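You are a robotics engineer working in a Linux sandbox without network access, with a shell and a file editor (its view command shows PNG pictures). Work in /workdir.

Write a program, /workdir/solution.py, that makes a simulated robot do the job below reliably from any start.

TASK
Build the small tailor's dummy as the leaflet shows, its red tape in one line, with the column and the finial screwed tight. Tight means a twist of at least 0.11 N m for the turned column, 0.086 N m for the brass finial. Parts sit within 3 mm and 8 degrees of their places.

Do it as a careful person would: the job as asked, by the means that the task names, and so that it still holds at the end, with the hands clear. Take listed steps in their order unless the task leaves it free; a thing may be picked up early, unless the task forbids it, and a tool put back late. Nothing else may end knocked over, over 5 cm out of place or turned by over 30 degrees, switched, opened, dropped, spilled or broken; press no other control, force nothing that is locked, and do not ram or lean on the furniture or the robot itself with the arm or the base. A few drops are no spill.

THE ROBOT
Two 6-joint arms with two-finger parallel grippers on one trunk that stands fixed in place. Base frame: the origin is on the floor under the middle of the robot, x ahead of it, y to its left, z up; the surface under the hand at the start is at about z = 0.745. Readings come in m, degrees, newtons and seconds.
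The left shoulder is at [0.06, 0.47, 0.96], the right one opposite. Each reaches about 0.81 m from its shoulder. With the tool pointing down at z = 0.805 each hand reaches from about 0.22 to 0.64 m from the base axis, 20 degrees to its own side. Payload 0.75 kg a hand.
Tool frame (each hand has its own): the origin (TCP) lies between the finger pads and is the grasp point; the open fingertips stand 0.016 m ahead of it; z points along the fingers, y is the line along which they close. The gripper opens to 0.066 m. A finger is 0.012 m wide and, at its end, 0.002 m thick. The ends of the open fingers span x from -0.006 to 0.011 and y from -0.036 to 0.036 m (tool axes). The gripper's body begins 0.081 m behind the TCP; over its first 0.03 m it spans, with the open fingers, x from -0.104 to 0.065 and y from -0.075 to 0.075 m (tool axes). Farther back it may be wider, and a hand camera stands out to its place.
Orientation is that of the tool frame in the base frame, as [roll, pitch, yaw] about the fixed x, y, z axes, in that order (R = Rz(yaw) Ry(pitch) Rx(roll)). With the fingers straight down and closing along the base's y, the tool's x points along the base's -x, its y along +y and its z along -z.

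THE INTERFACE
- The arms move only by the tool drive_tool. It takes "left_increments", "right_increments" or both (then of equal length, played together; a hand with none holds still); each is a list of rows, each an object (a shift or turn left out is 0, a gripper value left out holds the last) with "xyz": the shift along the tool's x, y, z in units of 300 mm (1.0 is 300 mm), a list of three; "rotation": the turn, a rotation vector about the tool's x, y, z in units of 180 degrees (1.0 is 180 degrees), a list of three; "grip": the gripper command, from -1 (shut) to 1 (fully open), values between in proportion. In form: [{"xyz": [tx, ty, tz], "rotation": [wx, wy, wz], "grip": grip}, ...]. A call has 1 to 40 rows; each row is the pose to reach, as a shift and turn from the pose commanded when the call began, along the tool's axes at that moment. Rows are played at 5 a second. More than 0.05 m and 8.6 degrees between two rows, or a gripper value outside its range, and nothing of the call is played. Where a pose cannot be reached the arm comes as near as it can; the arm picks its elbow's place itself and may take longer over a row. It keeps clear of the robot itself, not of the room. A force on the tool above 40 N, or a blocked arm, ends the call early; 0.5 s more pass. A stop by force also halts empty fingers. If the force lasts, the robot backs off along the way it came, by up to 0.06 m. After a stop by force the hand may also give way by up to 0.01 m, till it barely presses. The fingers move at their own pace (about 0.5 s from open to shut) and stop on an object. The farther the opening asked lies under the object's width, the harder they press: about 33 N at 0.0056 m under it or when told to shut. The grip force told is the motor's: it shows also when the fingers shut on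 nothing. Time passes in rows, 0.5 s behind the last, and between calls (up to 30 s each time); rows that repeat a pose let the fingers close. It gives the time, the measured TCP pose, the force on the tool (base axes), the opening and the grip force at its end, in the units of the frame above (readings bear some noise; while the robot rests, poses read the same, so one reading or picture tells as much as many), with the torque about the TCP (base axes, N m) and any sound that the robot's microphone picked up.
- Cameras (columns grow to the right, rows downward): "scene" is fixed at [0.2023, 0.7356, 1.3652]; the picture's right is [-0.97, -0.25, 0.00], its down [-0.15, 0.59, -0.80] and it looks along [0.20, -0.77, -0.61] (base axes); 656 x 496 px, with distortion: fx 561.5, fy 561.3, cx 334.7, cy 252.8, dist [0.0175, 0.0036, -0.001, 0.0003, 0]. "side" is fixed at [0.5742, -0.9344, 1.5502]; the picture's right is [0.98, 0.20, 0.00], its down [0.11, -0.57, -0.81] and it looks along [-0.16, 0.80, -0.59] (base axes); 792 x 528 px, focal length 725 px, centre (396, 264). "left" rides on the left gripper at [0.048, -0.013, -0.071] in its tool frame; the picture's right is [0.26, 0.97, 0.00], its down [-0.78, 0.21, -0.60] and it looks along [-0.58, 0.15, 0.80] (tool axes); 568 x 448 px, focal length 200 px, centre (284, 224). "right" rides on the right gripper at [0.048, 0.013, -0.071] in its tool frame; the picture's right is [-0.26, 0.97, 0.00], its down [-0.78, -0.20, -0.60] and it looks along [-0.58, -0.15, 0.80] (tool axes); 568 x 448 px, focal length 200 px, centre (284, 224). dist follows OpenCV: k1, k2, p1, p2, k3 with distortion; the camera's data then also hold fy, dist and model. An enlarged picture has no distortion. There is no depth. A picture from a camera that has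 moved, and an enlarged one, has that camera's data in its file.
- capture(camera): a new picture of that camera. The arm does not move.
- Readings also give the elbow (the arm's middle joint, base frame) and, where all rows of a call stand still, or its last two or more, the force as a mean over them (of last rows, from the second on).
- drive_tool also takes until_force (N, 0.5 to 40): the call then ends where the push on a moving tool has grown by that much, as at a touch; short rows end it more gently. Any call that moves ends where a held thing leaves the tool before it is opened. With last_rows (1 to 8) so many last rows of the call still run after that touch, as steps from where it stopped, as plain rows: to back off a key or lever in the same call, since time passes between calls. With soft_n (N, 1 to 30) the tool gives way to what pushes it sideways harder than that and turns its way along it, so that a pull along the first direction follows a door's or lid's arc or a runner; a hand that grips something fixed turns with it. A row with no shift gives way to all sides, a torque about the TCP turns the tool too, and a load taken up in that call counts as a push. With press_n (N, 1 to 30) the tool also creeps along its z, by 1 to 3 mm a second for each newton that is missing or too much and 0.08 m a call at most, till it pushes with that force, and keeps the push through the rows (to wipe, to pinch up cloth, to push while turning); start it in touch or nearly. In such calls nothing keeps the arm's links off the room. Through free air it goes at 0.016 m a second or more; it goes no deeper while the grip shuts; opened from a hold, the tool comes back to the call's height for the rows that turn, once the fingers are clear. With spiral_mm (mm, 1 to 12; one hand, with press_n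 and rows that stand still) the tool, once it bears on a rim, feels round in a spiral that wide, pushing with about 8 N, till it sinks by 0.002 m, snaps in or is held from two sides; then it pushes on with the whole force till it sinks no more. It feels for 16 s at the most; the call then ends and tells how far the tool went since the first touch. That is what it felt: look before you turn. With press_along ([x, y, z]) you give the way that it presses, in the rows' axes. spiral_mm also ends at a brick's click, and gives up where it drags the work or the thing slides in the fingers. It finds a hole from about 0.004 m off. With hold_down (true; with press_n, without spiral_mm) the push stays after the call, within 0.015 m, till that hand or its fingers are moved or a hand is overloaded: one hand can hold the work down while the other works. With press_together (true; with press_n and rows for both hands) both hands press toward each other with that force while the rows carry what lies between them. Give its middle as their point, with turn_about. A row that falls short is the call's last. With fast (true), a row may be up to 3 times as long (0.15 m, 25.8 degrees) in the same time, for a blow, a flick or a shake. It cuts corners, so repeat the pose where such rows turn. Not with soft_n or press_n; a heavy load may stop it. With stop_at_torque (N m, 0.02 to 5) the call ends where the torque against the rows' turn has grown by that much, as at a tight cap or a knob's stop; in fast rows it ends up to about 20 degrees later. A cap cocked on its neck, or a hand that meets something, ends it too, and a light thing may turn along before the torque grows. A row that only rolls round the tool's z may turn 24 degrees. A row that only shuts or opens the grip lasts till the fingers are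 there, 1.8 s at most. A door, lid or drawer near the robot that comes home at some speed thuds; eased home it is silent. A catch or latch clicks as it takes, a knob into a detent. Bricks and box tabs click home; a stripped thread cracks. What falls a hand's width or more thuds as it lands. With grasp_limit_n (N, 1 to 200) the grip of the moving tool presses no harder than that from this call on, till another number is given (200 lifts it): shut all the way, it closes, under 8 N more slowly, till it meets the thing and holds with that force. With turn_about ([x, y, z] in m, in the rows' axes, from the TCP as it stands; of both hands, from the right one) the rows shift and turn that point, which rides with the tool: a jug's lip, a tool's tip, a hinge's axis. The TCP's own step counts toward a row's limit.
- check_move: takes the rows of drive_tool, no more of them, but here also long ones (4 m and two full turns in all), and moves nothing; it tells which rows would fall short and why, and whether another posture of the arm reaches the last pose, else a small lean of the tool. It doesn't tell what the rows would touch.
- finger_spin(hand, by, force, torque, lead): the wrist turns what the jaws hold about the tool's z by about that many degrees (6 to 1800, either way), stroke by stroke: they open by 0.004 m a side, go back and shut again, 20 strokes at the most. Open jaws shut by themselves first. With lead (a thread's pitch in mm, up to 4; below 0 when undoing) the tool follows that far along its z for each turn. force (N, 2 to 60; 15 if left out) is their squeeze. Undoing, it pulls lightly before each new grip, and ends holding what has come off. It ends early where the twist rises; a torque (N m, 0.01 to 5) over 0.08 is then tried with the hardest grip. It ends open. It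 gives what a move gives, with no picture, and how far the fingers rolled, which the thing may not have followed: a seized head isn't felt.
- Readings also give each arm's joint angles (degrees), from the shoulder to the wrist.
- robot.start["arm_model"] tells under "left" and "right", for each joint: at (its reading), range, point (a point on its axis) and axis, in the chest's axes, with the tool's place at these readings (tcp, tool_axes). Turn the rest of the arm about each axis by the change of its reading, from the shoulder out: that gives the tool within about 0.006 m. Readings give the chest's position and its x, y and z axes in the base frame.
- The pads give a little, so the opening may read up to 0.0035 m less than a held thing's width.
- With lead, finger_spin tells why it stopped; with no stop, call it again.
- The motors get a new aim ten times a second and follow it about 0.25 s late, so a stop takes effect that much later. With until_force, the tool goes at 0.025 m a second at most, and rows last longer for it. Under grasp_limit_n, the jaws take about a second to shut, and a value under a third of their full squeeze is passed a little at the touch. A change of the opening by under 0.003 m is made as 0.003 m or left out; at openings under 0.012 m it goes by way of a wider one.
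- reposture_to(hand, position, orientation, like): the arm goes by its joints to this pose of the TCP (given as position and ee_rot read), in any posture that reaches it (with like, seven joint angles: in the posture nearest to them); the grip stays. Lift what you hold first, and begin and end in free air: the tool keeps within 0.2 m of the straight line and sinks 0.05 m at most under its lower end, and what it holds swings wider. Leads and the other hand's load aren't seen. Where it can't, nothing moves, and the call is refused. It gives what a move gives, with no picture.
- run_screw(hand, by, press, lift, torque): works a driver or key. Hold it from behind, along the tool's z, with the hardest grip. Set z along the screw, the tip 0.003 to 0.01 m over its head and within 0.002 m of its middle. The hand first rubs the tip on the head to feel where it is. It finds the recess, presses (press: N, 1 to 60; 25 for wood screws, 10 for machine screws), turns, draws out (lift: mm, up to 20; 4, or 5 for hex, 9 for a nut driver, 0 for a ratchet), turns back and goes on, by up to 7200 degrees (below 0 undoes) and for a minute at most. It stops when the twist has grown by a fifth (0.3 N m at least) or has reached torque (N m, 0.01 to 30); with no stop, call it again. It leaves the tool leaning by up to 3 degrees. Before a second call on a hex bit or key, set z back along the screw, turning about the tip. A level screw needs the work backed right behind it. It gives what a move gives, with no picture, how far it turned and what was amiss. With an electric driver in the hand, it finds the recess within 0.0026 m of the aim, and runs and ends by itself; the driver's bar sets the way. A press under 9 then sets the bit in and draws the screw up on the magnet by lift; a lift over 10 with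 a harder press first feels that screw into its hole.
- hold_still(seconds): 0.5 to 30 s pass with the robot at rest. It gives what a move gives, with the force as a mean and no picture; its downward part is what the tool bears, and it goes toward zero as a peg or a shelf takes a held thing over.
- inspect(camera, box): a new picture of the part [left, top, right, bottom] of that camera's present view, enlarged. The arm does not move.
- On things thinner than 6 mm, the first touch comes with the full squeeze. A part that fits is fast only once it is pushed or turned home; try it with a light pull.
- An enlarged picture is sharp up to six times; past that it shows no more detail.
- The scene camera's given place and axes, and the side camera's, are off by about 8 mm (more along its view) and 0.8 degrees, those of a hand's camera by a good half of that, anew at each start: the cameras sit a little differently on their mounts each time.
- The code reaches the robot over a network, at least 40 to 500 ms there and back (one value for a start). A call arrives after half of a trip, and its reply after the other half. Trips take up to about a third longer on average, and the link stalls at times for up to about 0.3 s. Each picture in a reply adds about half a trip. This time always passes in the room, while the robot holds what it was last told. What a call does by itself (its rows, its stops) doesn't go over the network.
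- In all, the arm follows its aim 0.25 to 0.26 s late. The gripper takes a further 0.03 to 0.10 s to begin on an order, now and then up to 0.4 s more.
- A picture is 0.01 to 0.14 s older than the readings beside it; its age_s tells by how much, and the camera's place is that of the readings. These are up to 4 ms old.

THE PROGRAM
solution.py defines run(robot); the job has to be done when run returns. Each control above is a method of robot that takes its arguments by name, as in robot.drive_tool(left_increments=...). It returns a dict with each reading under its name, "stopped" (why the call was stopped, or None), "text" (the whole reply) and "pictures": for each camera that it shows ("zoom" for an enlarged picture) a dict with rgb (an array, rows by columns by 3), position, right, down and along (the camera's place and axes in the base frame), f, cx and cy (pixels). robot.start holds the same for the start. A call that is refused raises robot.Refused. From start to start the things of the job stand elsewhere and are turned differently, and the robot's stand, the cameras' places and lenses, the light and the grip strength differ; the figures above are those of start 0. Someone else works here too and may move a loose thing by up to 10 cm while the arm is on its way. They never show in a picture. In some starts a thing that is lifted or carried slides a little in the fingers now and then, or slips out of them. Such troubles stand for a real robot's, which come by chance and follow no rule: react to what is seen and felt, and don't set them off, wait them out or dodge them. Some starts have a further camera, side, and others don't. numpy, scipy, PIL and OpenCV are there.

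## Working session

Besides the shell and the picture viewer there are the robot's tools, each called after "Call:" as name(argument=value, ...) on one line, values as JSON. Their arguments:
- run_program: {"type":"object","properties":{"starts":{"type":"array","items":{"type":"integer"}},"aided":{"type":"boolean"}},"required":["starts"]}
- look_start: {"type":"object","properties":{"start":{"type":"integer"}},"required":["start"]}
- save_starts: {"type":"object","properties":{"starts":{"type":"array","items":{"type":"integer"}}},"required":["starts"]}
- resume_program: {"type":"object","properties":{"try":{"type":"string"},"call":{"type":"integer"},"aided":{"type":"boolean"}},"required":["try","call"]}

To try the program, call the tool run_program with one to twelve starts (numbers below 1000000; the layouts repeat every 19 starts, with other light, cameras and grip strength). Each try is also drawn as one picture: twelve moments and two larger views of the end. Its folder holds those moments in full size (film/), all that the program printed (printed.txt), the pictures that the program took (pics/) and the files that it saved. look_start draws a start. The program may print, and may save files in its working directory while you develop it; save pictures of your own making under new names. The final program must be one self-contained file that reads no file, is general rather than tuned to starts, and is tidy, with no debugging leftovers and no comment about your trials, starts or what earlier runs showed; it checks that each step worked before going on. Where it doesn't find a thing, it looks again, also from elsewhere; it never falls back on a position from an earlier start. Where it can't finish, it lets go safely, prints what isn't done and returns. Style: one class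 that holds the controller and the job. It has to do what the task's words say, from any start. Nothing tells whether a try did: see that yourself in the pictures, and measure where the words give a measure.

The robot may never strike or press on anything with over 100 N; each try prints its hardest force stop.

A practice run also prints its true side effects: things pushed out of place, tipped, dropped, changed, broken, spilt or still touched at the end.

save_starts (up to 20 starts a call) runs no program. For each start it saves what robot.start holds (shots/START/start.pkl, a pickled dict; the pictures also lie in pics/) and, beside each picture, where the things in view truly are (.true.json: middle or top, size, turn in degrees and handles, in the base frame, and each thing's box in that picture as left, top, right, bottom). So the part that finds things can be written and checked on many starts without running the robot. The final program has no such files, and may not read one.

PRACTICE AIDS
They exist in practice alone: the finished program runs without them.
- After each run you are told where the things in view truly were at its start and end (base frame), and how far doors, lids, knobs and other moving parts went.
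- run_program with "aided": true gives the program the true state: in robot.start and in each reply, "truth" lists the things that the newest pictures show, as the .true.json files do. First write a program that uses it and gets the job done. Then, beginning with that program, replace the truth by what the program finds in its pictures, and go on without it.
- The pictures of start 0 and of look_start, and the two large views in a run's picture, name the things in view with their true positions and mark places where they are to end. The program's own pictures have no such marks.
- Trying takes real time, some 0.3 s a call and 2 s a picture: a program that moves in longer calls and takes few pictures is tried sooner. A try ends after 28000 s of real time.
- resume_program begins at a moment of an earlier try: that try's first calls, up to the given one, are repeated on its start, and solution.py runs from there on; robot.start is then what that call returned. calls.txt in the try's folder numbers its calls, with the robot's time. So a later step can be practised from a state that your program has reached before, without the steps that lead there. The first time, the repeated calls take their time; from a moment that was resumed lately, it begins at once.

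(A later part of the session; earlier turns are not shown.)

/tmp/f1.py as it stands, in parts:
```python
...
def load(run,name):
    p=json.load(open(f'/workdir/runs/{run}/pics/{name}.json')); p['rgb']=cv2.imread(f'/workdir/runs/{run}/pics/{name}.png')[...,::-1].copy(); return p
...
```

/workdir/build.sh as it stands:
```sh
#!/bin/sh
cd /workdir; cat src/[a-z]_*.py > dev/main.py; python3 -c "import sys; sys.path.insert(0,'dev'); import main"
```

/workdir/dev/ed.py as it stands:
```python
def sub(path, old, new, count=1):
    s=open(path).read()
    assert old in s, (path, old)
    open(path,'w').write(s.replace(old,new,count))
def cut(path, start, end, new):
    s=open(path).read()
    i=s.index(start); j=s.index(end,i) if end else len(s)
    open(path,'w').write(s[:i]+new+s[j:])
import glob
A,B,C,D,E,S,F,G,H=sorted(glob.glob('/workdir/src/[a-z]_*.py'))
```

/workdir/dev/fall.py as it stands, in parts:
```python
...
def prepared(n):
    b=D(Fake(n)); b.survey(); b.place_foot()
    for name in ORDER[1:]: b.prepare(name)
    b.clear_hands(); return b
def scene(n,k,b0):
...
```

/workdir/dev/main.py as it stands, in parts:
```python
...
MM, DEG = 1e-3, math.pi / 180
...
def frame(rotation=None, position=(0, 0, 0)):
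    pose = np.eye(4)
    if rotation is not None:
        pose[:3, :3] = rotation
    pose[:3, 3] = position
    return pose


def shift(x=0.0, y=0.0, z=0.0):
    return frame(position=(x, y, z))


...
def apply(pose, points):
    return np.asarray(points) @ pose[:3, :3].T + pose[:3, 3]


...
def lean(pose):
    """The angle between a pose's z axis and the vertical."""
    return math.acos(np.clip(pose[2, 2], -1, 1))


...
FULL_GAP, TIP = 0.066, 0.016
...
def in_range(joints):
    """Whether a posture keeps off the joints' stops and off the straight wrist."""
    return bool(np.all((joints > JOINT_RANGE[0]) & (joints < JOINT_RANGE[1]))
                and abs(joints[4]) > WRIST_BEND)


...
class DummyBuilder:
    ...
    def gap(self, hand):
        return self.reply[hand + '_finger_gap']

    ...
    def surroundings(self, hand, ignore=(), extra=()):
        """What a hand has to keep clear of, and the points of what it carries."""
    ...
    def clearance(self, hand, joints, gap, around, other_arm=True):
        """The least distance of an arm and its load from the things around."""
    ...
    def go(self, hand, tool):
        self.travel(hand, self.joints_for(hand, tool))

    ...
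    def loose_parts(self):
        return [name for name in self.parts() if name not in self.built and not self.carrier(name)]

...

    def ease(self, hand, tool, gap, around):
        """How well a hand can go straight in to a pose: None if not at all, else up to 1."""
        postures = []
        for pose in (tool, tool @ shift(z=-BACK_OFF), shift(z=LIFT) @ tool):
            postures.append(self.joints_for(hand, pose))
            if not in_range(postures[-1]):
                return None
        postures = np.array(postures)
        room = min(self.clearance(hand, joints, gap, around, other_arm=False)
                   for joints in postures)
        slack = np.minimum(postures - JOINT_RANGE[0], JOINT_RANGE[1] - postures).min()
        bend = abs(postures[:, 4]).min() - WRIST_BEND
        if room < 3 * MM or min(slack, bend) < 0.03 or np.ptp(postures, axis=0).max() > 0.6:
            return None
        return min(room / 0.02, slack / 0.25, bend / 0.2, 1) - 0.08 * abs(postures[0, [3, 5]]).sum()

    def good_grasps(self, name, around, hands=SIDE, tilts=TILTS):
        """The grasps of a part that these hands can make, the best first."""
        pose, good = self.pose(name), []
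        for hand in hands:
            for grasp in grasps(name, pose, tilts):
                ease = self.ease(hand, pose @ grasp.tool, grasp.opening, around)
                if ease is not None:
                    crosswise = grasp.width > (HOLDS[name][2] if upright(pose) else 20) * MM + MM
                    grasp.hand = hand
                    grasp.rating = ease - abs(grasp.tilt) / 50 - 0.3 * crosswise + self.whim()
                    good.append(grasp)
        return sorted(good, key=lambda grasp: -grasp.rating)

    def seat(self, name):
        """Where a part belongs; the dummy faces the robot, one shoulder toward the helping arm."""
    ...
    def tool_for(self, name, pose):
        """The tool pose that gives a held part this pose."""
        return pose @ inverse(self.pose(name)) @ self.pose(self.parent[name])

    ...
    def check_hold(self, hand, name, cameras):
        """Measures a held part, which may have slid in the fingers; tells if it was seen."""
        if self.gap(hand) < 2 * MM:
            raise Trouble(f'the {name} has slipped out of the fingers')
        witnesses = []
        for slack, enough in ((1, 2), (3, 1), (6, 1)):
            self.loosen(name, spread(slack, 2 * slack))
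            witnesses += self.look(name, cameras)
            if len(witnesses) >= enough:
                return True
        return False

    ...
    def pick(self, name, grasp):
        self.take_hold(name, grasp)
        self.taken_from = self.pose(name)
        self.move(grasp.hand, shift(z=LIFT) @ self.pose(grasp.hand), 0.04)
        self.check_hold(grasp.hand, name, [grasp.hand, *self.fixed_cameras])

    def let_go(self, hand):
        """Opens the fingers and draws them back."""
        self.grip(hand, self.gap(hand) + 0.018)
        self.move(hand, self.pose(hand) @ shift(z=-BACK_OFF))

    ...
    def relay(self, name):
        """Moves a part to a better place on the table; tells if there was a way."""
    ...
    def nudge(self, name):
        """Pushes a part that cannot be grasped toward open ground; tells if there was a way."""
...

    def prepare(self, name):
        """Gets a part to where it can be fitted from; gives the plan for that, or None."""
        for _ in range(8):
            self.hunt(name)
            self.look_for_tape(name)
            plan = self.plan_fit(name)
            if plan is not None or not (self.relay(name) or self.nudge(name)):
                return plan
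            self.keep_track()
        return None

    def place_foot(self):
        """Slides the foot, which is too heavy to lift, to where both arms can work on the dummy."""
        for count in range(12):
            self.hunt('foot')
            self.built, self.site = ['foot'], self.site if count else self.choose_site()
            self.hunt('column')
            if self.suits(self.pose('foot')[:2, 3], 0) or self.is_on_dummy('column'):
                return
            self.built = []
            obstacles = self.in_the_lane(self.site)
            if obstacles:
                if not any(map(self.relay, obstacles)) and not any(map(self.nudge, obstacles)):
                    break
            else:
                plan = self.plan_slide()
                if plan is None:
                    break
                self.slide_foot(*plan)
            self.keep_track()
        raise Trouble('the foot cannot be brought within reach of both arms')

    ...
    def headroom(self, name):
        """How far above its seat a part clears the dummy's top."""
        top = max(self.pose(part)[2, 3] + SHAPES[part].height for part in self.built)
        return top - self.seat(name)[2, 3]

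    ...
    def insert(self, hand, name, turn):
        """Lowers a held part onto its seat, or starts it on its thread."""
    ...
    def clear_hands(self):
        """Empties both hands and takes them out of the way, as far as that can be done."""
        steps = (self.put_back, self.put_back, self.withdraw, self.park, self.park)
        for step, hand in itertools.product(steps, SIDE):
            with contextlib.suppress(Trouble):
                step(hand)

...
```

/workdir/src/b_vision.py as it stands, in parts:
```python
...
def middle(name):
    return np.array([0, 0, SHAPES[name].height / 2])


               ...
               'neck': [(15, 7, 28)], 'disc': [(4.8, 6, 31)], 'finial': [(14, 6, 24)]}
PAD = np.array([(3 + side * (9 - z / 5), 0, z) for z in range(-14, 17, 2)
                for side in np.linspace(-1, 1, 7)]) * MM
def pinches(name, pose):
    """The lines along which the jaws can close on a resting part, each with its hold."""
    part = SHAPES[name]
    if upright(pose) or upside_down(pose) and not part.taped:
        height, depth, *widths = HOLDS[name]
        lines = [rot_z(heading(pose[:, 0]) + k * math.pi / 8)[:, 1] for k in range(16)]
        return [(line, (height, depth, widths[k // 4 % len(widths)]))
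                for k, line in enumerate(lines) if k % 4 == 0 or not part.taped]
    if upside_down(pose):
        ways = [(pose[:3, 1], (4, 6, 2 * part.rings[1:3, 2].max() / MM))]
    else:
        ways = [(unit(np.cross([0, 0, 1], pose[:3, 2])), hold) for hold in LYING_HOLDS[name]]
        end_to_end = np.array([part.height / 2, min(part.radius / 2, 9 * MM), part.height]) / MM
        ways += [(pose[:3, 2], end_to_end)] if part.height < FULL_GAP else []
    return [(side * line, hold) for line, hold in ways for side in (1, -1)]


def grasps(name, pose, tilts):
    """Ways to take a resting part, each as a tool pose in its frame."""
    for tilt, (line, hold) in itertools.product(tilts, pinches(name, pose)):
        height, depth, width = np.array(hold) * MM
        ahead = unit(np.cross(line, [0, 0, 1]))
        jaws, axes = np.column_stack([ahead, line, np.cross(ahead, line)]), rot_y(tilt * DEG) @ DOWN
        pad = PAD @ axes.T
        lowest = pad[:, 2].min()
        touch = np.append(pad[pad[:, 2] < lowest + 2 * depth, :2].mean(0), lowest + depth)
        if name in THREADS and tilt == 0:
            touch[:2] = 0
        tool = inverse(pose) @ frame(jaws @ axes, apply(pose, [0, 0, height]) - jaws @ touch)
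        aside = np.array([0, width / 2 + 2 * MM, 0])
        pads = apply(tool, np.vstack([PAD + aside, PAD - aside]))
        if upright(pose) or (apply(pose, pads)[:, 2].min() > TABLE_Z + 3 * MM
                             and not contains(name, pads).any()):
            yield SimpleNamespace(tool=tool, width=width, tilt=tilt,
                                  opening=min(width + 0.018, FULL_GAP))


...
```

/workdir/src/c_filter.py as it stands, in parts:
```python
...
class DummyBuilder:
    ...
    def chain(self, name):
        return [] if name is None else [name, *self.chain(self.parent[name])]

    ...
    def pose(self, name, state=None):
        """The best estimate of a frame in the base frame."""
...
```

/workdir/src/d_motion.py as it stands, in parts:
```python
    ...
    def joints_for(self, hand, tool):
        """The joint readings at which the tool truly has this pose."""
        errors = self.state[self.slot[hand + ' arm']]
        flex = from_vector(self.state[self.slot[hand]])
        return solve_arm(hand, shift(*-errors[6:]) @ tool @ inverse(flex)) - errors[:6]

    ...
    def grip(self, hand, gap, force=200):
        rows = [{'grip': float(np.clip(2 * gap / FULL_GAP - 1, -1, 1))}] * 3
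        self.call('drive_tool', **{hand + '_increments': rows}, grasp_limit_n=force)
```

View /workdir/runs/039_start107/film.png

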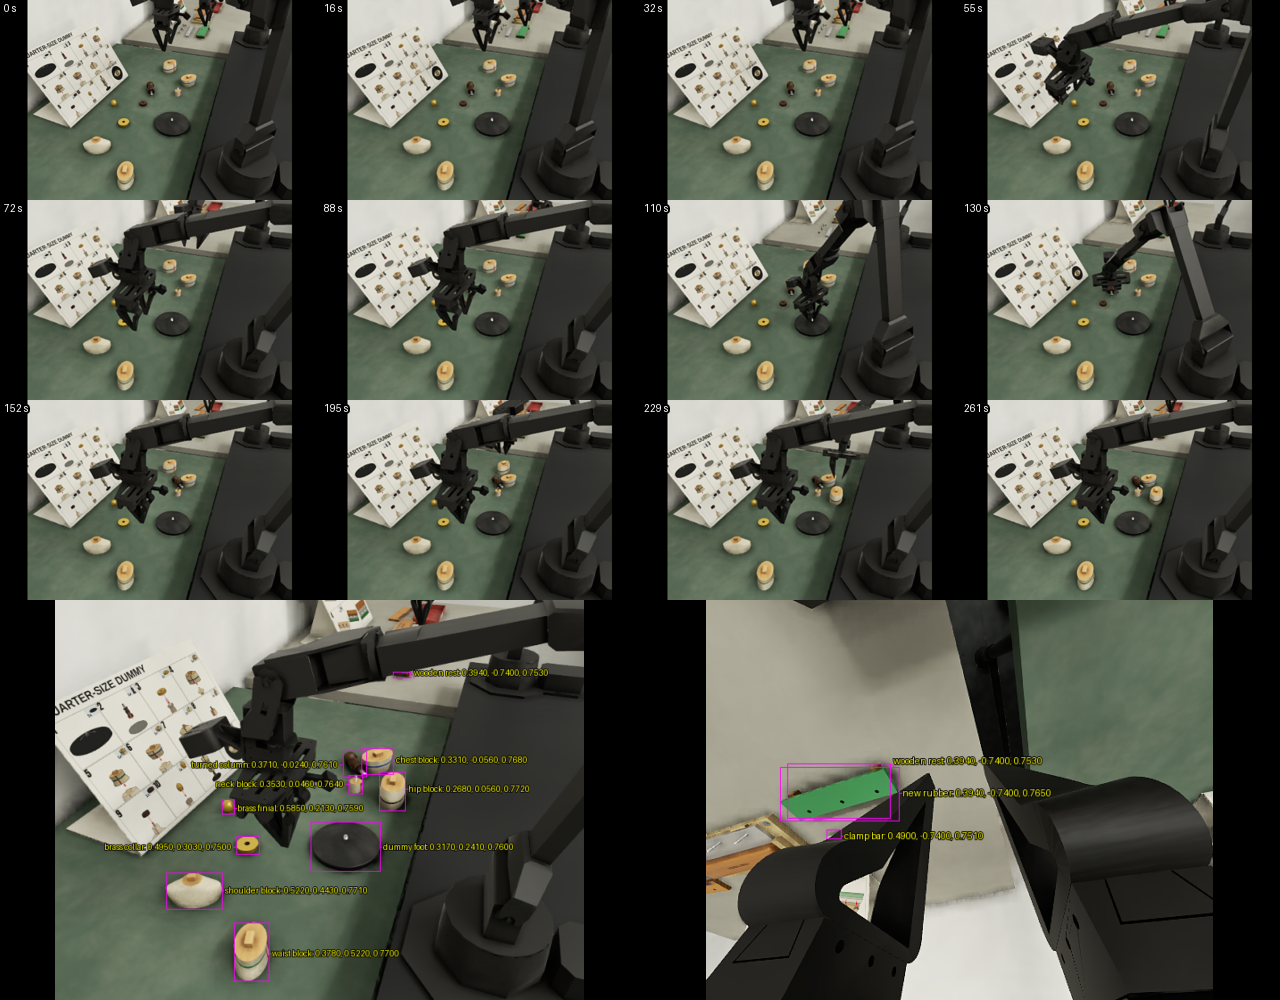

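```bash
cd /workdir && cat dev/fall.py; cat dev/dry.py | head -90
```

```text
"""Offline: a part lies at a random place when its turn comes; can it be brought to its seat?"""
import sys; args=sys.argv[1:]; sys.argv=sys.argv[:1]; sys.path.insert(0,'/workdir/dev')
from dry import *
import copy, multiprocessing as mp
def prepared(n):
    b=D(Fake(n)); b.survey(); b.place_foot()
    for name in ORDER[1:]: b.prepare(name)
    b.clear_hands(); return b
def scene(n,k,b0):
    rng=np.random.default_rng(1000*n+k)
    b=copy.copy(b0)
    for f in ('state','covariance','parent','offset','joints','command','extra_lag','built'): setattr(b,f,copy.deepcopy(getattr(b0,f)))
    b.robot=Spy(copy.deepcopy(b0.robot.r)); b.log=[]
    name=rng.choice(['column']*4+['finial']*2+['neck']*2+ORDER[2:])
    for p in ORDER[1:ORDER.index(name)]:
        b.attach(p,None,b.seat(p),spread(.3,.3)); b.mount(p,0,spread(.3,.3)); b.built.append(p)
    lying=name in LYING_HOLDS and rng.random()<{'column':.9,'finial':.7,'neck':.5,'collar':.1,'disc':.1}.get(name,.3)
    around=b.surroundings(BUILDER,ignore=[name]); poses=resting_poses(name,rng.choice(FALLEN[name]) if lying else 0)
    edge=b.leaflet[:43]
    while True:
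        P=shift(rng.uniform(.2,.64),rng.uniform(-.25,.72))@frame(rot_z(rng.uniform(0,6.3)))@poses[rng.integers(len(poses))]
        pts=apply(P,b.cloud[name])
        near=edge[np.argmin(np.linalg.norm(edge[:,:2]-P[:2,3],axis=1))]
        if P[0,3]>near[0] and abs(P[1,3]-near[1])<.02: continue
        if around.tree.query(pts)[0].min()>.003 and all(math.dist(P[:2,3],b.pose(o)[:2,3])>SHAPES[o].rings[:,2].max() for o in b.parts() if o!=name) and pts[:,0].min()>.175: break
    b.attach(name,None,P,on_table(P,1,1)); return b,name,lying,P
def trial(n):
    b0=prepared(n); out=[]
    for k in range(N):
        b,name,lying,P=scene(n,k,b0); t=time.time()
        try:
            plan=b.prepare(name); r='ok' if plan else 'FAIL'
            if plan: b.pick(name,plan[0]); b.go(plan[0].hand,b.tool_for(name,b.seat(name)@shift(z=b.headroom(name)+.02)@plan[1]))
        except Trouble as e: r='TROUBLE '+str(e)
        c=apply(P,middle(name)); d=b0.surroundings(BUILDER,ignore=[name])
        out.append((n,k,name,round(lean(P)/DEG),r,np.round(c[:2],3),round(heading(P[:,2 if lying else 0])/DEG),' '.join(b.log),round(time.time()-t,1)))
    return out
N=12
if __name__=='__main__':
    N=int(args[0]); ns=list(map(int,args[1:])) or range(19)
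    with mp.Pool(2) as p: res=[]; [(res.extend(o),[print(*r,flush=True) for r in o if r[4]!='ok' or r[-1]>40]) for o in p.imap_unordered(trial,ns)]
    pickle.dump(res,open('/tmp/fall.pkl','wb'))
    print(sum(r[4]=='ok' for r in res),'of',len(res),'max time',max(r[-1] for r in res),'mean moves',np.mean([len(r[7].split()) for r in res]))
import sys; sys.path[:0]=['/workdir/dev','/workdir']
from fake import *
class D(Dev):
    verbose=False
    def look(s,name,cameras,**k): return list(cameras)*2
    def note(s,*a): pass
    def keep_track(s): pass
    def survey(s):
        for n in SHAPES: s.seed(n)
        t=s.robot.r.things.get('leaflet',dict(yaw=-90,centre=[.74,.08]))
        s.leaflet=apply(frame(rot_z((t['yaw']+90)*DEG),[*t['centre'][:2],TABLE_Z])@shift(x=-.0965),BOARD)
        if s.robot.truth['column']['tilt']>45: s.attach('column',None,frame(s.pose('column')[:3,:3],s.pose('column')[:3,3]),spread(1,1))
        s.log=[]; s.surveyed=True
        for h in SIDE: s.reposture(h,s.joints[h])
        for h,x,y in SURVEY:
            s.park(OTHER[h])
            if not s.watch(h,[(x,y,TABLE_Z)],.32,60*DEG): s.log.append('NOWATCH%s'%((h,x,y),))
    def watch(s,h,p,*a,**k):
        r=super().watch(h,p,*a,**k)
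        if not r: s.log.append('NOWATCH')
        return r
    def take_hold(s,n,g): s.w=g.width; s.log.append('%s:%s%d'%(n[:3],g.hand[0],g.tilt)); super().take_hold(n,g)
    def put(s,h,n,P): s.log[-1]+='>(%d,%d)'%tuple(P[:2,3]*100); super().put(h,n,P)
    def slide_foot(s,g,w): super().slide_foot(g,w); s.log[-1]+='>(%d,%d)'%tuple(s.pose('foot')[:2,3]*100)
    def grip(s,h,gap,force=200): super().grip(h,gap or (.042 if force==15 else s.w))
    def forget(s,n): pass
    def nudge(s,n):
        r=super().nudge(n); s.log.append('NUDGE>(%d,%d)'%tuple(s.pose(n)[:2,3]*100) if r else 'NONUDGE'); return r
    def confirm(s,n,c):
        P=s.pose(n)
        if 45*DEG<lean(P)<135*DEG and abs(P[2,0])>.7 and SHAPES[n].tenon is not None:
            s.attach(n,None,shift(*P[:2,3])@laid(n,rot_z(heading(P[:,2])+math.pi/2)@rot_x(FALLEN[n][0]*DEG)),spread(1,1))
        return c
    def screw(s,n): s.k=0; super().screw(n)
    def plan_slide(s):
        r=super().plan_slide()
        if r: s.log.append('[y%.1f]'%abs((s.pose('foot')@r[0].tool)[:2,1]@unit(r[1][:2])))
        return r
    def twist(s,h,r): s.k+=1; return .05 if s.k<30 else .3
    def build(s):
        try: super().build()
        except Trouble as e: raise RuntimeError(str(e)) from e
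    def is_seated(s,n): return True
    def misfit(s,n):
        m=super().misfit(n); m.aside*=m.aside>.01; return m
for n in map(int,sys.argv[1:]):
    t=time.time(); b=D(Fake(n))
    try: b.run()
    except Exception as e: print('EXC',repr(e),' < '.join('%s:%d'%(f.name,f.lineno) for f in traceback.extract_tb(e.__traceback__)[::-1][:5]))
    print(n,'%.0fs sim %.0f'%(time.time()-t,b.reply['t']),' '.join(b.log),flush=True)
```

```bash
cd /workdir && awk '/ADD column/{f=1} f{print} /ADD collar/{exit}' runs/039_start111/log.txt | grep -v twist | cut -c1-190 | head -70
```

```text
[210 t305] ADD column
[210 t305] misfit column aside 126.5 above -22.2 lean 0.0 turn 0.0 column(-2.7,3.2,-0,0,0) column [0.453, 0.157, 0.785] yaw 54.0 tilt 0 []
[210 t305] take left 0 column(-2.7,3.2,-0,0,0) column [0.453, 0.157, 0.785] yaw 54.0 tilt 0
[214 t315]      fit 203 left column n 71 share 0.80 sur 0.7 column(-2.7,3.2,-0,0,0)
[215 t315]      fit 204 scene column n 111 share 0.99 sur 1.0 column(-2.9,2.6,-0,0,0.1)
[217 t318]      fit 205 left column n 79 share 0.90 sur 0.2 column(-2.7,2.9,-0.1,0,0.1)
[218 t318]      fit 206 scene column n 101 share 0.97 sur 0.3 column(-2.8,2.9,-0.1,0,0.1)
[225 t330] held gap 28.1 column(-3.7,3,-1.1,0,0.1) column [0.454, 0.157, 0.786] yaw 54.0 tilt 0
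[227 t332]      fit 207 left column n 60 share 0.87 sur 0.4 column(-3.8,3.8,-0.6,0,0.1)
[228 t332]      fit 208 scene column n 90 share 0.98 sur 0.4 column(-3.2,3.5,-1.1,0,0.7)
[228 t332] check_hold column(-3.3,3.8,-0.4,0,0.1) -> column(-3.4,3.6,-0.8,0,0.4) moved (0.4,-0.2,0.7,-0.4,0.1,0) gap 28.1
[235 t351] watch right True
[236 t351]      fit 209 left foot n 47 share 0.65 sur 0.1 foot(-3.8,1.9,-0.1,0,0)
[237 t351]      fit 210 right foot n 79 share 0.92 sur 0.3 foot(-3.7,2.1,-0.1,0,0)
[238 t351]      fit 211 scene foot n 87 share 0.95 sur 0.1 foot(-3.8,2.1,-0.1,0,0.1)
[239 t351]      fit 212 left column n 17 share 0.31 sur 0.7 column(-3.8,-0.1,24.3,0,-1.6)
[240 t351]      fit 213 right column n 11 share 0.14 sur 0.5 column(-3.8,-0.1,24.3,0,-1.6)
[241 t351]      fit 214 scene column None column(-3.8,-0.1,24.3,0,-1.6)
[242 t351]      fit 215 left column n 17 share 0.36 sur 0.2 column(-3.8,-0.1,24.3,0,-1.6)
[243 t351]      fit 216 right column n 10 share 0.15 sur 0.3 column(-3.8,-0.1,24.3,0,-1.6)
[244 t351]      fit 217 scene column n 7 share 0.07 sur 1.0 column(-3.8,-0.1,24.3,0,-1.6)
[245 t351]      fit 218 left column n 16 share 0.40 sur 0.1 column(-3.9,-0.1,24.3,0,-1.6)
[246 t351]      fit 219 right column n 7 share 0.11 sur 1.9 column(-3.9,-0.1,24.3,0,-1.6)
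[247 t351]      fit 220 scene column n 19 share 0.22 sur 3.3 column(-2.9,-0.1,24.3,0,-1.6)
[247 t351] check_hold column(-3.7,0,24.3,0,-1.6) -> column(-2.9,-0.1,24.3,0,-1.6) moved (-0,0,0,0,0,0) gap 8.5
[249 t360]      fit 221 left column n 13 share 0.37 sur 1.0 column(-2,-2.9,22.6,0,-3.3)
[250 t360]      fit 222 right column n 13 share 0.20 sur 1.0 column(-2,-2.9,22.6,0,-3.3)
[251 t360]      fit 223 scene column n 14 share 0.17 sur 4.4 column(-2,-2.9,22.6,0,-3.3)
[252 t360]      fit 224 left column n 20 share 0.57 sur 1.3 column(-2.4,-2.7,22.3,0,-3.4)
[253 t360]      fit 225 right column n 8 share 0.13 sur 1.7 column(-2.4,-2.7,22.3,0,-3.4)
[254 t360]      fit 226 scene column n 12 share 0.16 sur 3.1 column(-2.4,-2.7,22.3,0,-3.4)
[255 t360]      fit 227 left column n 13 share 0.42 sur 0.4 column(-2.7,-2.4,21.9,0,-3.5)
[256 t360]      fit 228 right column n 9 share 0.15 sur 0.8 column(-2.7,-2.4,21.9,0,-3.5)
[257 t360]      fit 229 scene column n 29 share 0.36 sur 2.9 column(-2.7,-2.4,21.9,0,-2.5)
[257 t360] check_hold column(-2.4,-3,23.1,0,-4.4) -> column(-2.7,-2.4,21.9,0,-2.5) moved (0,0,-0,0,-0,0) gap 8.8
[257 t360] recover Trouble('the column cannot be made out in the fingers') insert:1927 < add:2051 < build:2075
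[258 t368] creep left 1 (0,0,-30) -> (0.8,-0.9,0.5) [-0.6, 0.6, -2.4]
[258 t368] put column [0.45 0.16 0.74]
[261 t375]      fit 230 left column n 13 share 0.35 sur 0.2 column(-7.5,5.5,20.7,0,-6.7)
[262 t375]      fit 231 scene column n 82 share 0.99 sur 2.5 column(-7.5,4.5,21.7,0,-6.7)
[263 t375]      fit 232 left column n 35 share 0.80 sur 3.1 column(-7.2,15.9,11.1,0,-0.1)
[264 t375]      fit 233 scene column n 100 share 1.00 sur 2.8 column(-3.9,2.5,1.6,0,0.1)
[264 t375] check_hold column(-7.5,5.6,21.2,0,-6.8) -> column(-3.4,2.6,-0.7,0,0.2) moved (9.8,1.2,-21.4,1.2,-6.5,-5.3) gap 8.5
[266 t381] creep left 1 (-0.3,-0.4,7.1) -> (-0.3,0.5,1) [-1.1, 0.9, 4.5]
[269 t385]      fit 234 left column n 80 share 0.86 sur 0.4 column(-2.8,2,0,0,0)
[270 t385]      fit 235 scene column n 111 share 0.99 sur 0.9 column(-3.3,2.3,0,0,0)
[270 t385] put done column(-3,2.6,-0,0,0) column [0.453, 0.158, 0.785] yaw 44.0 tilt 0
[278 t402] misfit column aside 126.0 above -22.2 lean 0.0 turn 0.0 column(-3,2.6,-0,0,0) column [0.453, 0.158, 0.785] yaw 44.0 tilt 0 []
[278 t402] misfit column aside 126.0 above -22.2 lean 0.0 turn 0.0 column(-3,2.6,-0,0,0) column [0.453, 0.158, 0.785] yaw 44.0 tilt 0 []
[278 t402] misfit collar aside 142.1 above -77.2 lean 0.0 turn 0.0 collar(-3.4,2.3,-0,0,0) collar [0.394, 0.097, 0.75] yaw 10.0 tilt 0 []
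[278 t402] misfit hip aside 222.2 above -87.2 lean 0.0 turn 0.0 hip(-2.9,2,0.5,0.6,0) hip [0.286, 0.02, 0.772] yaw 101.0 tilt 0 []
[278 t402] misfit waist aside 318.1 above -132.2 lean 0.0 turn 168.0 waist(-4.6,2.3,-0,0.7,0) waist [0.296, 0.546, 0.77] yaw 55.0 tilt 0 []
[278 t402] misfit chest aside 148.6 above -172.2 lean 0.0 turn 88.5 chest(-3.2,3.6,0.5,0.3,0) chest [0.492, 0.274, 0.768] yaw -24.0 tilt 0 []
[278 t402] misfit shoulder aside 353.3 above -209.2 lean 0.0 turn 125.5 shoulder(-4.8,4.2,0.5,0.3,0) shoulder [0.619, 0.462, 0.771] yaw 13.0 tilt 0 []
[278 t402] misfit neck aside 125.3 above -252.2 lean 0.0 turn 96.5 neck(-2.8,1.6,-0,-0.7,0) neck [0.3, 0.119, 0.764] yaw -15.0 tilt 0 []
[278 t402] misfit disc aside 312.8 above -274.2 lean 0.0 turn 0.0 disc(-4.8,4.1,-0.3,0,0) disc [0.519, 0.496, 0.75] yaw 88.0 tilt 0 []
[278 t402] misfit finial aside 354.5 above -283.7 lean 0.0 turn 0.0 finial(-5.3,2.9,0.5,0,0) finial [0.372, 0.586, 0.759] yaw -141.0 tilt 0 []
[279 t402] ADD column
[279 t402] misfit column aside 126.0 above -22.2 lean 0.0 turn 0.0 column(-3,2.6,-0,0,0) column [0.453, 0.158, 0.785] yaw 44.0 tilt 0 []
[279 t402] take left 0 column(-3,2.6,-0,0,0) column [0.453, 0.158, 0.785] yaw 44.0 tilt 0
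[284 t412]      fit 236 left column n 65 share 0.75 sur 0.4 column(-3,2.6,-0,0,0)
[285 t412]      fit 237 scene column n 110 share 0.99 sur 0.7 column(-3.2,2.2,-0,0,0.1)
[287 t415]      fit 238 left column n 70 share 0.82 sur 0.2 column(-3,2.5,-0,0,0.1)
[288 t415]      fit 239 scene column n 104 share 0.97 sur 0.6 column(-3.2,2.3,-0,0,0.1)
[290 t420] held gap 27.9 column(-3,2.5,-0.1,0,0.1) column [0.453, 0.158, 0.785] yaw 44.0 tilt 0
[292 t422]      fit 240 left column n 54 share 0.84 sur 0.2 column(-3.3,2.8,-0.7,0,0.4)
[293 t422]      fit 241 scene column n 89 share 0.97 sur 1.0 column(-3.1,2.8,-1.4,0,0.5)
[293 t422] check_hold column(-3,3.1,-0.8,0,0.3) -> column(-2.9,2.8,-1,0,0.4) moved (0.1,0.2,0.5,0,-0,-0) gap 27.9
[300 t440] watch right True
[301 t440]      fit 242 left foot n 44 share 0.67 sur 0.1 foot(-3.7,1.9,-0.1,0,0.1)
```

```bash
cd /workdir/dev && python3 - <<'EOF'
from ed import *
sub(G,"""    def prepare(self, name):""",'''    def neighbours(self, name):
        """The light, loose parts that are too close to a part for a finger to pass easily."""
        tree = cKDTree(apply(self.pose(name), self.cloud[name]))
        room = {other: tree.query(apply(self.pose(other), self.cloud[other]))[0].min()
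                for other in self.loose_parts() if other not in (name, 'foot')}
        return [other for other in sorted(room, key=room.get) if room[other] < 0.035]

    def rearrange(self, names):
        """Moves one of some parts, or else one that hems it in; tells if there was a way."""
        names = dict.fromkeys(itertools.chain(names, *map(self.neighbours, names)))
        return any(way(name) for way in (self.relay, self.nudge) for name in names)

    def prepare(self, name):''')
sub(G,"""            if plan is not None or not (self.relay(name) or self.nudge(name)):""","""            if plan is not None or not self.rearrange([name]):""")
sub(G,"""                if not any(map(self.relay, obstacles)) and not any(map(self.nudge, obstacles)):""","""                if not self.rearrange(obstacles):""")
sub(G,"""((1, 2), (3, 1), (6, 1)):""","""((1, 2), (3, 1), (6, 1), (12, 1)):""")
s=open('fall.py').read()
s=s.replace("""        if around.tree.query(pts)[0].min()>.003 and all""","""        if CLOSE and around.tree.query(pts)[0].min()>.012: continue
        if around.tree.query(pts)[0].min()>.003 and all""").replace("N=12\n","N=12; CLOSE=bool(os.environ.get('CLOSE'))\n")
open('fall.py','w').write(s)
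EOF
cd /workdir; ./build.sh; export OMP_NUM_THREADS=1 OPENBLAS_NUM_THREADS=1; time CLOSE=1 timeout 570 python3 dev/fall.py 8 2>&1 | cut -c1-220 | grep -v "^The dummy"
```

```text
0 2 neck 93 FAIL [0.22 0.13] 147 NONUDGE 0.8
0 7 finial 0 FAIL [ 0.63 -0.04] -118 NONUDGE 0.4
1 1 disc 90 FAIL [ 0.63 -0.05] -171 NONUDGE 0.4
1 5 neck 0 FAIL [0.25 0.13] 116 NONUDGE 0.8
3 1 finial 0 FAIL [ 0.63 -0.01] 34 NONUDGE 0.5
3 2 neck 0 FAIL [ 0.62 -0.01] 52 NONUDGE 0.4
3 3 finial 0 FAIL [0.63 0.03] 166 NONUDGE 0.5
3 4 finial 0 FAIL [0.37 0.18] 40 NONUDGE 1.7
2 5 finial 180 FAIL [0.44 0.11] 137 NONUDGE 1.1
4 0 neck 0 FAIL [0.62 0.18] -72 NONUDGE 0.4
5 7 collar 90 FAIL [ 0.61 -0.07] -2 NUDGE>(58,-1) NONUDGE 0.6
6 1 finial 0 TROUBLE no clear way for the left arm [0.57 0.13] 158 fin:l15>(49,22) fin:l0 0.9
7 6 neck 0 FAIL [0.58 0.14] 112 NONUDGE 0.5
8 1 finial 117 FAIL [0.6 0.1] 136 NONUDGE 0.4
8 4 neck 93 FAIL [0.61 0.01] 56 NONUDGE 0.3
9 3 finial 180 FAIL [0.57 0.1 ] 23 NONUDGE 0.6
10 1 neck 0 FAIL [0.48 0.17] 115 NONUDGE 0.6
10 2 disc 0 FAIL [0.62 0.17] -53 NONUDGE 0.5
10 5 finial 90 TROUBLE no clear way for the left arm [0.62 0.27] -8 fin:l-15>(54,30) fin:l-30 1.6
12 2 disc 0 TROUBLE no clear way for the left arm [0.28 0.33] 168 dis:l15 0.4
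12 4 finial 0 FAIL [0.63 0.07] -8 NONUDGE 0.5
11 3 neck 93 FAIL [0.24 0.2 ] 162 NONUDGE 0.6
11 4 disc 0 FAIL [0.63 0.01] -163 NONUDGE 0.4
11 6 finial 90 FAIL [0.27 0.16] -155 NONUDGE 1.0
11 7 finial 90 FAIL [0.63 0.22] 60 NUDGE>(62,26) NUDGE>(62,32) NUDGE>(62,26) NUDGE>(62,32) NUDGE>(62,26) NUDGE>(62,32) NUDGE>(62,26) NUDGE>(62,32) 4.8
15 5 disc 0 FAIL [0.22 0.23] -97 NONUDGE 0.8
17 4 finial 180 FAIL [0.63 0.06] -7 NONUDGE 0.4
18 1 shoulder 106 FAIL [0.21 0.11] -151 fin:l0>(31,8) NUDGE>(23,18) NUDGE>(23,24) NUDGE>(23,30) nec:l15>(35,34) NUDGE>(23,36) NUDGE>(23,42) NUDGE>(23,48) 5.1
18 2 neck 93 FAIL [0.27 0.22] 169 NONUDGE 0.7
18 3 column 93 FAIL [0.58 0.18] -89 NUDGE>(58,28) NUDGE>(58,34) wai:l0>(49,36) NUDGE>(58,28) NUDGE>(58,34) NUDGE>(58,28) NUDGE>(58,34) NUDGE>(58,28) 3.7
122 of 152 max time 5.1 mean moves 2.0789473684210527
real	1m14.243s
user	2m17.692s
sys	0m0.186s
```

```bash
cd /workdir/dev && cat > /tmp/why.py <<'EOF'
import sys; sys.path.insert(0,'/workdir/dev'); A=sys.argv[1:]; sys.argv=sys.argv[:1]
import os; os.environ['CLOSE']='1'
from fall import *
import collections
def why(b,hand,tool,gap,around):
    postures=[]
    for pose in (tool, tool @ shift(z=-BACK_OFF), shift(z=LIFT) @ tool):
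        postures.append(b.joints_for(hand,pose))
        if not in_range(postures[-1]): return 'range',0
    room=min(b.clearance(hand,j,gap,around,other_arm=False) for j in postures)
    return 'room',room
for a in A:
    n,k=map(int,a.split(','))
    b,name,lying,P=scene(n,k,prepared(n)); around=b.surroundings(BUILDER,ignore=[name])
    res=[(why(b,h,P@g.tool,g.opening,around),h,g.tilt) for h in SIDE for g in grasps(name,P,TILTS)]
    print(a,name,round(lean(P)/DEG),np.round(apply(P,middle(name))[:2],3),'foot',np.round(b.pose('foot')[:2,3],3),'n',len(res),'inrange',sum(r[0][0]=='room' for r in res),[(round(r[0][1]/MM,1),r[1][0],r[2]) for r in sorted([r for r in res if r[0][0]=='room'],reverse=True)[:4]])
EOF
export OMP_NUM_THREADS=1 OPENBLAS_NUM_THREADS=1; python3 /tmp/why.py 0,2 1,5 3,4 2,5 10,1 11,3 11,6 15,5 18,2 4,0 7,6 9,3 10,2 11,7 18,3 8,1 | grep -v "^The"
```

```text
0,2 neck 93 [0.22 0.13] foot [0.32 0.12] n 72 inrange 39 [(np.float64(-11.5), 'l', 0), (np.float64(-16.9), 'l', 15), (np.float64(-21.0), 'l', 0), (np.float64(-21.6), 'l', 42)]
1,5 neck 0 [0.25 0.13] foot [0.34 0.13] n 72 inrange 40 [(np.float64(-3.1), 'l', -15), (np.float64(-9.3), 'l', 0), (np.float64(-17.2), 'r', 15), (np.float64(-17.2), 'l', 15)]
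3,4 finial 0 [0.37 0.18] foot [0.31 0.23] n 288 inrange 114 [(np.float64(-1.4), 'l', -42), (np.float64(-2.5), 'l', 42), (np.float64(-4.0), 'l', 42), (np.float64(-4.0), 'l', -42)]
2,5 finial 180 [0.44 0.11] foot [0.37 0.17] n 288 inrange 95 [(np.float64(-1.4), 'l', -54), (np.float64(-1.5), 'l', -42), (np.float64(-1.6), 'r', -42), (np.float64(-2.2), 'l', -30)]
10,1 neck 0 [0.48 0.17] foot [0.4  0.19] n 72 inrange 24 [(np.float64(-0.4), 'l', 30), (np.float64(-0.5), 'l', -30), (np.float64(-8.8), 'l', 15), (np.float64(-11.5), 'l', -15)]
11,3 neck 93 [0.24 0.2 ] foot [0.33 0.21] n 72 inrange 29 [(np.float64(-13.9), 'l', -15), (np.float64(-14.1), 'l', 0), (np.float64(-15.1), 'l', 0), (np.float64(-15.6), 'l', 15)]
11,6 finial 90 [0.27 0.16] foot [0.33 0.21] n 72 inrange 34 [(np.float64(-3.3), 'r', -42), (np.float64(-3.5), 'r', -54), (np.float64(-3.7), 'r', 42), (np.float64(-3.7), 'l', 42)]
15,5 disc 0 [0.22 0.23] foot [0.31 0.22] n 288 inrange 97 [(np.float64(-9.9), 'l', 0), (np.float64(-11.9), 'l', 0), (np.float64(-13.4), 'l', 0), (np.float64(-15.4), 'l', 0)]
18,2 neck 93 [0.27 0.22] foot [0.35 0.2 ] n 72 inrange 26 [(np.float64(-2.7), 'l', -30), (np.float64(-3.9), 'l', 30), (np.float64(-6.8), 'l', 30), (np.float64(-8.4), 'l', -30)]
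4,0 neck 0 [0.62 0.18] foot [0.39 0.18] n 72 inrange 12 [(np.float64(-2.5), 'l', 30), (np.float64(-2.6), 'l', -30), (np.float64(-3.2), 'l', -42), (np.float64(-3.8), 'l', 42)]
7,6 neck 0 [0.58 0.14] foot [0.38 0.17] n 72 inrange 14 [(np.float64(-1.1), 'l', -30), (np.float64(-1.3), 'l', -42), (np.float64(-1.5), 'l', 15), (np.float64(-1.6), 'l', 30)]
9,3 finial 180 [0.57 0.1 ] foot [0.39 0.22] n 288 inrange 29 [(np.float64(-16.5), 'l', 30), (np.float64(-17.0), 'l', -30), (np.float64(-19.7), 'l', -42), (np.float64(-21.1), 'l', 42)]
10,2 disc 0 [0.62 0.17] foot [0.4  0.19] n 288 inrange 28 [(np.float64(1.6), 'l', -30), (np.float64(0.7), 'l', 30), (np.float64(0.3), 'l', -15), (np.float64(0.3), 'l', 15)]
11,7 finial 90 [0.63 0.22] foot [0.33 0.21] n 72 inrange 4 [(np.float64(2.5), 'l', 30), (np.float64(1.4), 'l', -30), (np.float64(1.2), 'l', -15), (np.float64(-12.4), 'l', 54)]
18,3 column 93 [0.58 0.18] foot [0.35 0.2 ] n 52 inrange 6 [(np.float64(-14.6), 'l', -15), (np.float64(-15.2), 'l', 15), (np.float64(-16.5), 'l', -30), (np.float64(-16.8), 'l', 30)]
8,1 finial 117 [0.6 0.1] foot [0.26 0.23] n 36 inrange 4 [(np.float64(-2.5), 'l', -42), (np.float64(-2.8), 'l', -30), (np.float64(-3.1), 'l', 42), (np.float64(-3.1), 'l', 30)]
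```

```bash
cd /workdir/dev && python3 - <<'EOF'
from ed import *
sub(B,'''def grasps(name, pose, tilts):
    """Ways to take a resting part, each as a tool pose in its frame."""''','''def grasps(name, pose, tilts, spare=FINGER_ROOM):
    """Ways to take a resting part, each as a tool pose in its frame."""''')
sub(B,"opening=min(width + 0.018, FULL_GAP))","opening=min(width + 2 * spare, FULL_GAP))")
sub(B,"""PAD = np.array(""","""FINGER_ROOM = 9 * MM
PAD = np.array(""")
sub(B,"if k % 4 == 0 or not part.taped]","if k % 4 == 0 or part.tenon is None]")
sub(G,"self.grip(hand, self.gap(hand) + 0.018)","self.grip(hand, self.gap(hand) + 2 * FINGER_ROOM)")
sub(F,'''    def ease(self''','''    def daring(self):
        """By how much the planner's margins shrink once several attempts have come to nothing."""
        return np.clip(self.setbacks - 2, 0, 5) * MM

    def ease(self''')
sub(F,"""        if room < 3 * MM or min(slack, bend) < 0.03 or np.ptp(postures, axis=0).max() > 0.6:
""","""        if (room < 3 * MM - self.daring() or min(slack, bend) < 0.03
                or np.ptp(postures, axis=0).max() > 0.6):
""")
sub(F,"for grasp in grasps(name, pose, tilts):","for grasp in grasps(name, pose, tilts, FINGER_ROOM - self.daring()):")
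s=open('fall.py').read()
a=s.index("        try:\n            plan=b.prepare"); e=s.index("        c=apply(P,middle")
s=s[:a]+"""        for b.setbacks in range(1,10):
            try:
                plan=b.prepare(name); r='ok' if plan else 'FAIL'
                if plan: b.pick(name,plan[0]); b.go(plan[0].hand,b.tool_for(name,b.seat(name)@shift(z=b.headroom(name)+.02)@plan[1]))
            except Trouble as e: r='TROUBLE '+str(e)
            if r=='ok': break
            b.clear_hands()
        r+=' '*0; b.log.append('s%d'%b.setbacks)
"""+s[e:]
open('fall.py','w').write(s)
EOF
cd /workdir; ./build.sh; export OMP_NUM_THREADS=1 OPENBLAS_NUM_THREADS=1; time CLOSE=1 timeout 570 python3 dev/fall.py 8 2>&1 | cut -c1-220 | grep -v "^The dummy"; python3 -c "
import pickle
for r in pickle.load(open('/tmp/fall.pkl','rb')):
    if r[4]=='ok' and not r[7].endswith('s1'): print(*r)
" | cut -c1-200
```

```text
1 1 disc 90 FAIL [ 0.63 -0.05] -171 NONUDGE NONUDGE NONUDGE NONUDGE NONUDGE NONUDGE NONUDGE NONUDGE NONUDGE s9 3.1
0 2 neck 93 FAIL [0.22 0.13] 147 NONUDGE NONUDGE NONUDGE NONUDGE NONUDGE NONUDGE NONUDGE NONUDGE NONUDGE s9 6.4
0 7 finial 0 FAIL [ 0.63 -0.04] -118 NONUDGE NONUDGE NONUDGE NONUDGE NONUDGE NONUDGE NONUDGE NONUDGE NONUDGE s9 3.6
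3 1 finial 0 FAIL [ 0.63 -0.01] 34 NONUDGE NONUDGE NONUDGE NONUDGE NONUDGE NONUDGE NONUDGE NONUDGE NONUDGE s9 3.5
3 2 neck 0 FAIL [ 0.62 -0.01] 52 NONUDGE NONUDGE NONUDGE NONUDGE NONUDGE NONUDGE NONUDGE NONUDGE NONUDGE s9 3.5
3 3 finial 0 FAIL [0.63 0.03] 166 NONUDGE NONUDGE NONUDGE NONUDGE NONUDGE NONUDGE NONUDGE NONUDGE NONUDGE s9 3.4
5 7 collar 90 FAIL [ 0.61 -0.07] -2 NUDGE>(58,-1) NONUDGE NONUDGE NONUDGE NONUDGE NONUDGE NONUDGE NONUDGE NONUDGE NONUDGE s9 2.8
7 3 column 93 FAIL [ 0.6  -0.06] 115 NONUDGE NONUDGE NUDGE>(66,-14) NUDGE>(66,-8) NONUDGE NONUDGE NONUDGE NONUDGE NONUDGE NONUDGE NONUDGE s9 3.3
8 4 neck 93 FAIL [0.61 0.01] 56 NONUDGE NONUDGE NONUDGE NONUDGE NONUDGE NONUDGE NONUDGE NONUDGE NONUDGE s9 3.1
9 3 finial 180 FAIL [0.57 0.1 ] 23 NONUDGE NONUDGE NONUDGE NONUDGE NONUDGE NONUDGE NONUDGE NONUDGE NONUDGE s9 4.9
12 4 finial 0 FAIL [0.63 0.07] -8 NONUDGE NONUDGE NONUDGE NONUDGE NONUDGE NONUDGE NONUDGE NONUDGE NONUDGE s9 3.7
11 3 neck 93 FAIL [0.24 0.2 ] 162 NONUDGE NONUDGE NONUDGE NONUDGE NONUDGE NONUDGE NONUDGE NONUDGE NONUDGE s9 5.4
11 4 disc 0 FAIL [0.63 0.01] -163 NONUDGE NONUDGE NONUDGE NONUDGE NONUDGE NONUDGE NONUDGE NONUDGE NONUDGE s9 3.5
15 5 disc 0 FAIL [0.22 0.23] -97 NONUDGE NONUDGE NONUDGE NONUDGE NONUDGE NONUDGE NONUDGE NONUDGE NONUDGE s9 6.5
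18 2 neck 93 FAIL [0.27 0.22] 169 NONUDGE NONUDGE NONUDGE NONUDGE NONUDGE NONUDGE NONUDGE NONUDGE NONUDGE s9 5.6
137 of 152 max time 10.7 mean moves 4.322368421052632
1 3 finial 90 ok [0.628 0.089] -49 NUDGE>(61,16) NUDGE>(61,22) NUDGE>(61,16) NUDGE>(61,22) NUDGE>(61,28) NUDGE>(59,22) fin:l15>(52,26) fin:l-30>(48,24) fin:l0 s2 3.5
1 5 neck 0 ok [0.247 0.127] 116 NONUDGE NONUDGE NONUDGE nec:l-15 s4 3.4
2 5 finial 180 ok [0.444 0.114] 137 NONUDGE NONUDGE NONUDGE NONUDGE NONUDGE fin:l-54>(38,31)>(44,11) fin:l42>(45,27) fin:l30>(46,25) fin:l-54>(47,26) fin:l0 s7 6.1
3 4 finial 0 ok [0.373 0.183] 40 NONUDGE NONUDGE NONUDGE NUDGE>(34,12) fin:l-30>(27,4) fin:l0 s4 4.8
6 1 finial 0 ok [0.567 0.133] 158 fin:l15>(49,22) fin:l0 fin:l0 s2 1.0
7 6 neck 0 ok [0.577 0.144] 112 NONUDGE NONUDGE nec:l15 s3 1.5
8 1 finial 117 ok [0.597 0.096] 136 NONUDGE NONUDGE NONUDGE NUDGE>(60,2) fin:l-42>(38,10) fin:l42>(45,24) fin:l0 s4 2.4
9 6 finial 117 ok [0.581 0.257] -69 NUDGE>(57,32) NUDGE>(57,38) NUDGE>(57,32) NUDGE>(57,38) NUDGE>(57,44) NUDGE>(57,50) fin:l-15>(53,51) fin:l42>(45,52) fin:l0 s2 3.9
10 1 neck 0 ok [0.477 0.168] 115 NONUDGE NONUDGE NONUDGE NONUDGE nec:l-30>(33,8) nec:l-15 s5 4.2
10 2 disc 0 ok [0.62  0.168] -53 NONUDGE NONUDGE NONUDGE dis:l30 s4 1.8
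10 5 finial 90 ok [0.625 0.271] -8 fin:l-15>(54,30) fin:l-30 fin:l30>(48,30) fin:l0 s2 2.0
12 2 disc 0 ok [0.28  0.328] 168 dis:l15>(27,32) dis:l15>(27,32) dis:l15>(27,32) dis:l15>(27,32) dis:l-42 s5 2.1
11 6 finial 90 ok [0.266 0.156] -155 NONUDGE NONUDGE NONUDGE NONUDGE NUDGE>(30,10) fin:r-30>(31,7) fin:l0 s5 5.2
11 7 finial 90 ok [0.632 0.219] 60 NUDGE>(62,26) NUDGE>(62,20) NUDGE>(62,26) NUDGE>(62,32) NUDGE>(62,38) NUDGE>(60,33) fin:l-15>(51,28) fin:l30>(52,30) fin:l0 s2 3.3
17 4 finial 180 ok [0.631 0.056] -7 NONUDGE NONUDGE NONUDGE NONUDGE fin:l42>(42,26) fin:l0>(40,33) fin:l-42>(44,35) fin:l0 s5 2.3
18 1 shoulder 106 ok [0.214 0.111] -151 fin:l0>(31,4) NUDGE>(23,18) NUDGE>(23,24) NUDGE>(23,30) nec:l15>(37,34) NUDGE>(23,36) NUDGE>(23,42) NUDGE>(23,36) NUDGE>(23,42) NUDGE>(23,48) NONUDGE NONUDGE di
real	1m59.736s
user	3m38.765s
sys	0m0.214s
```

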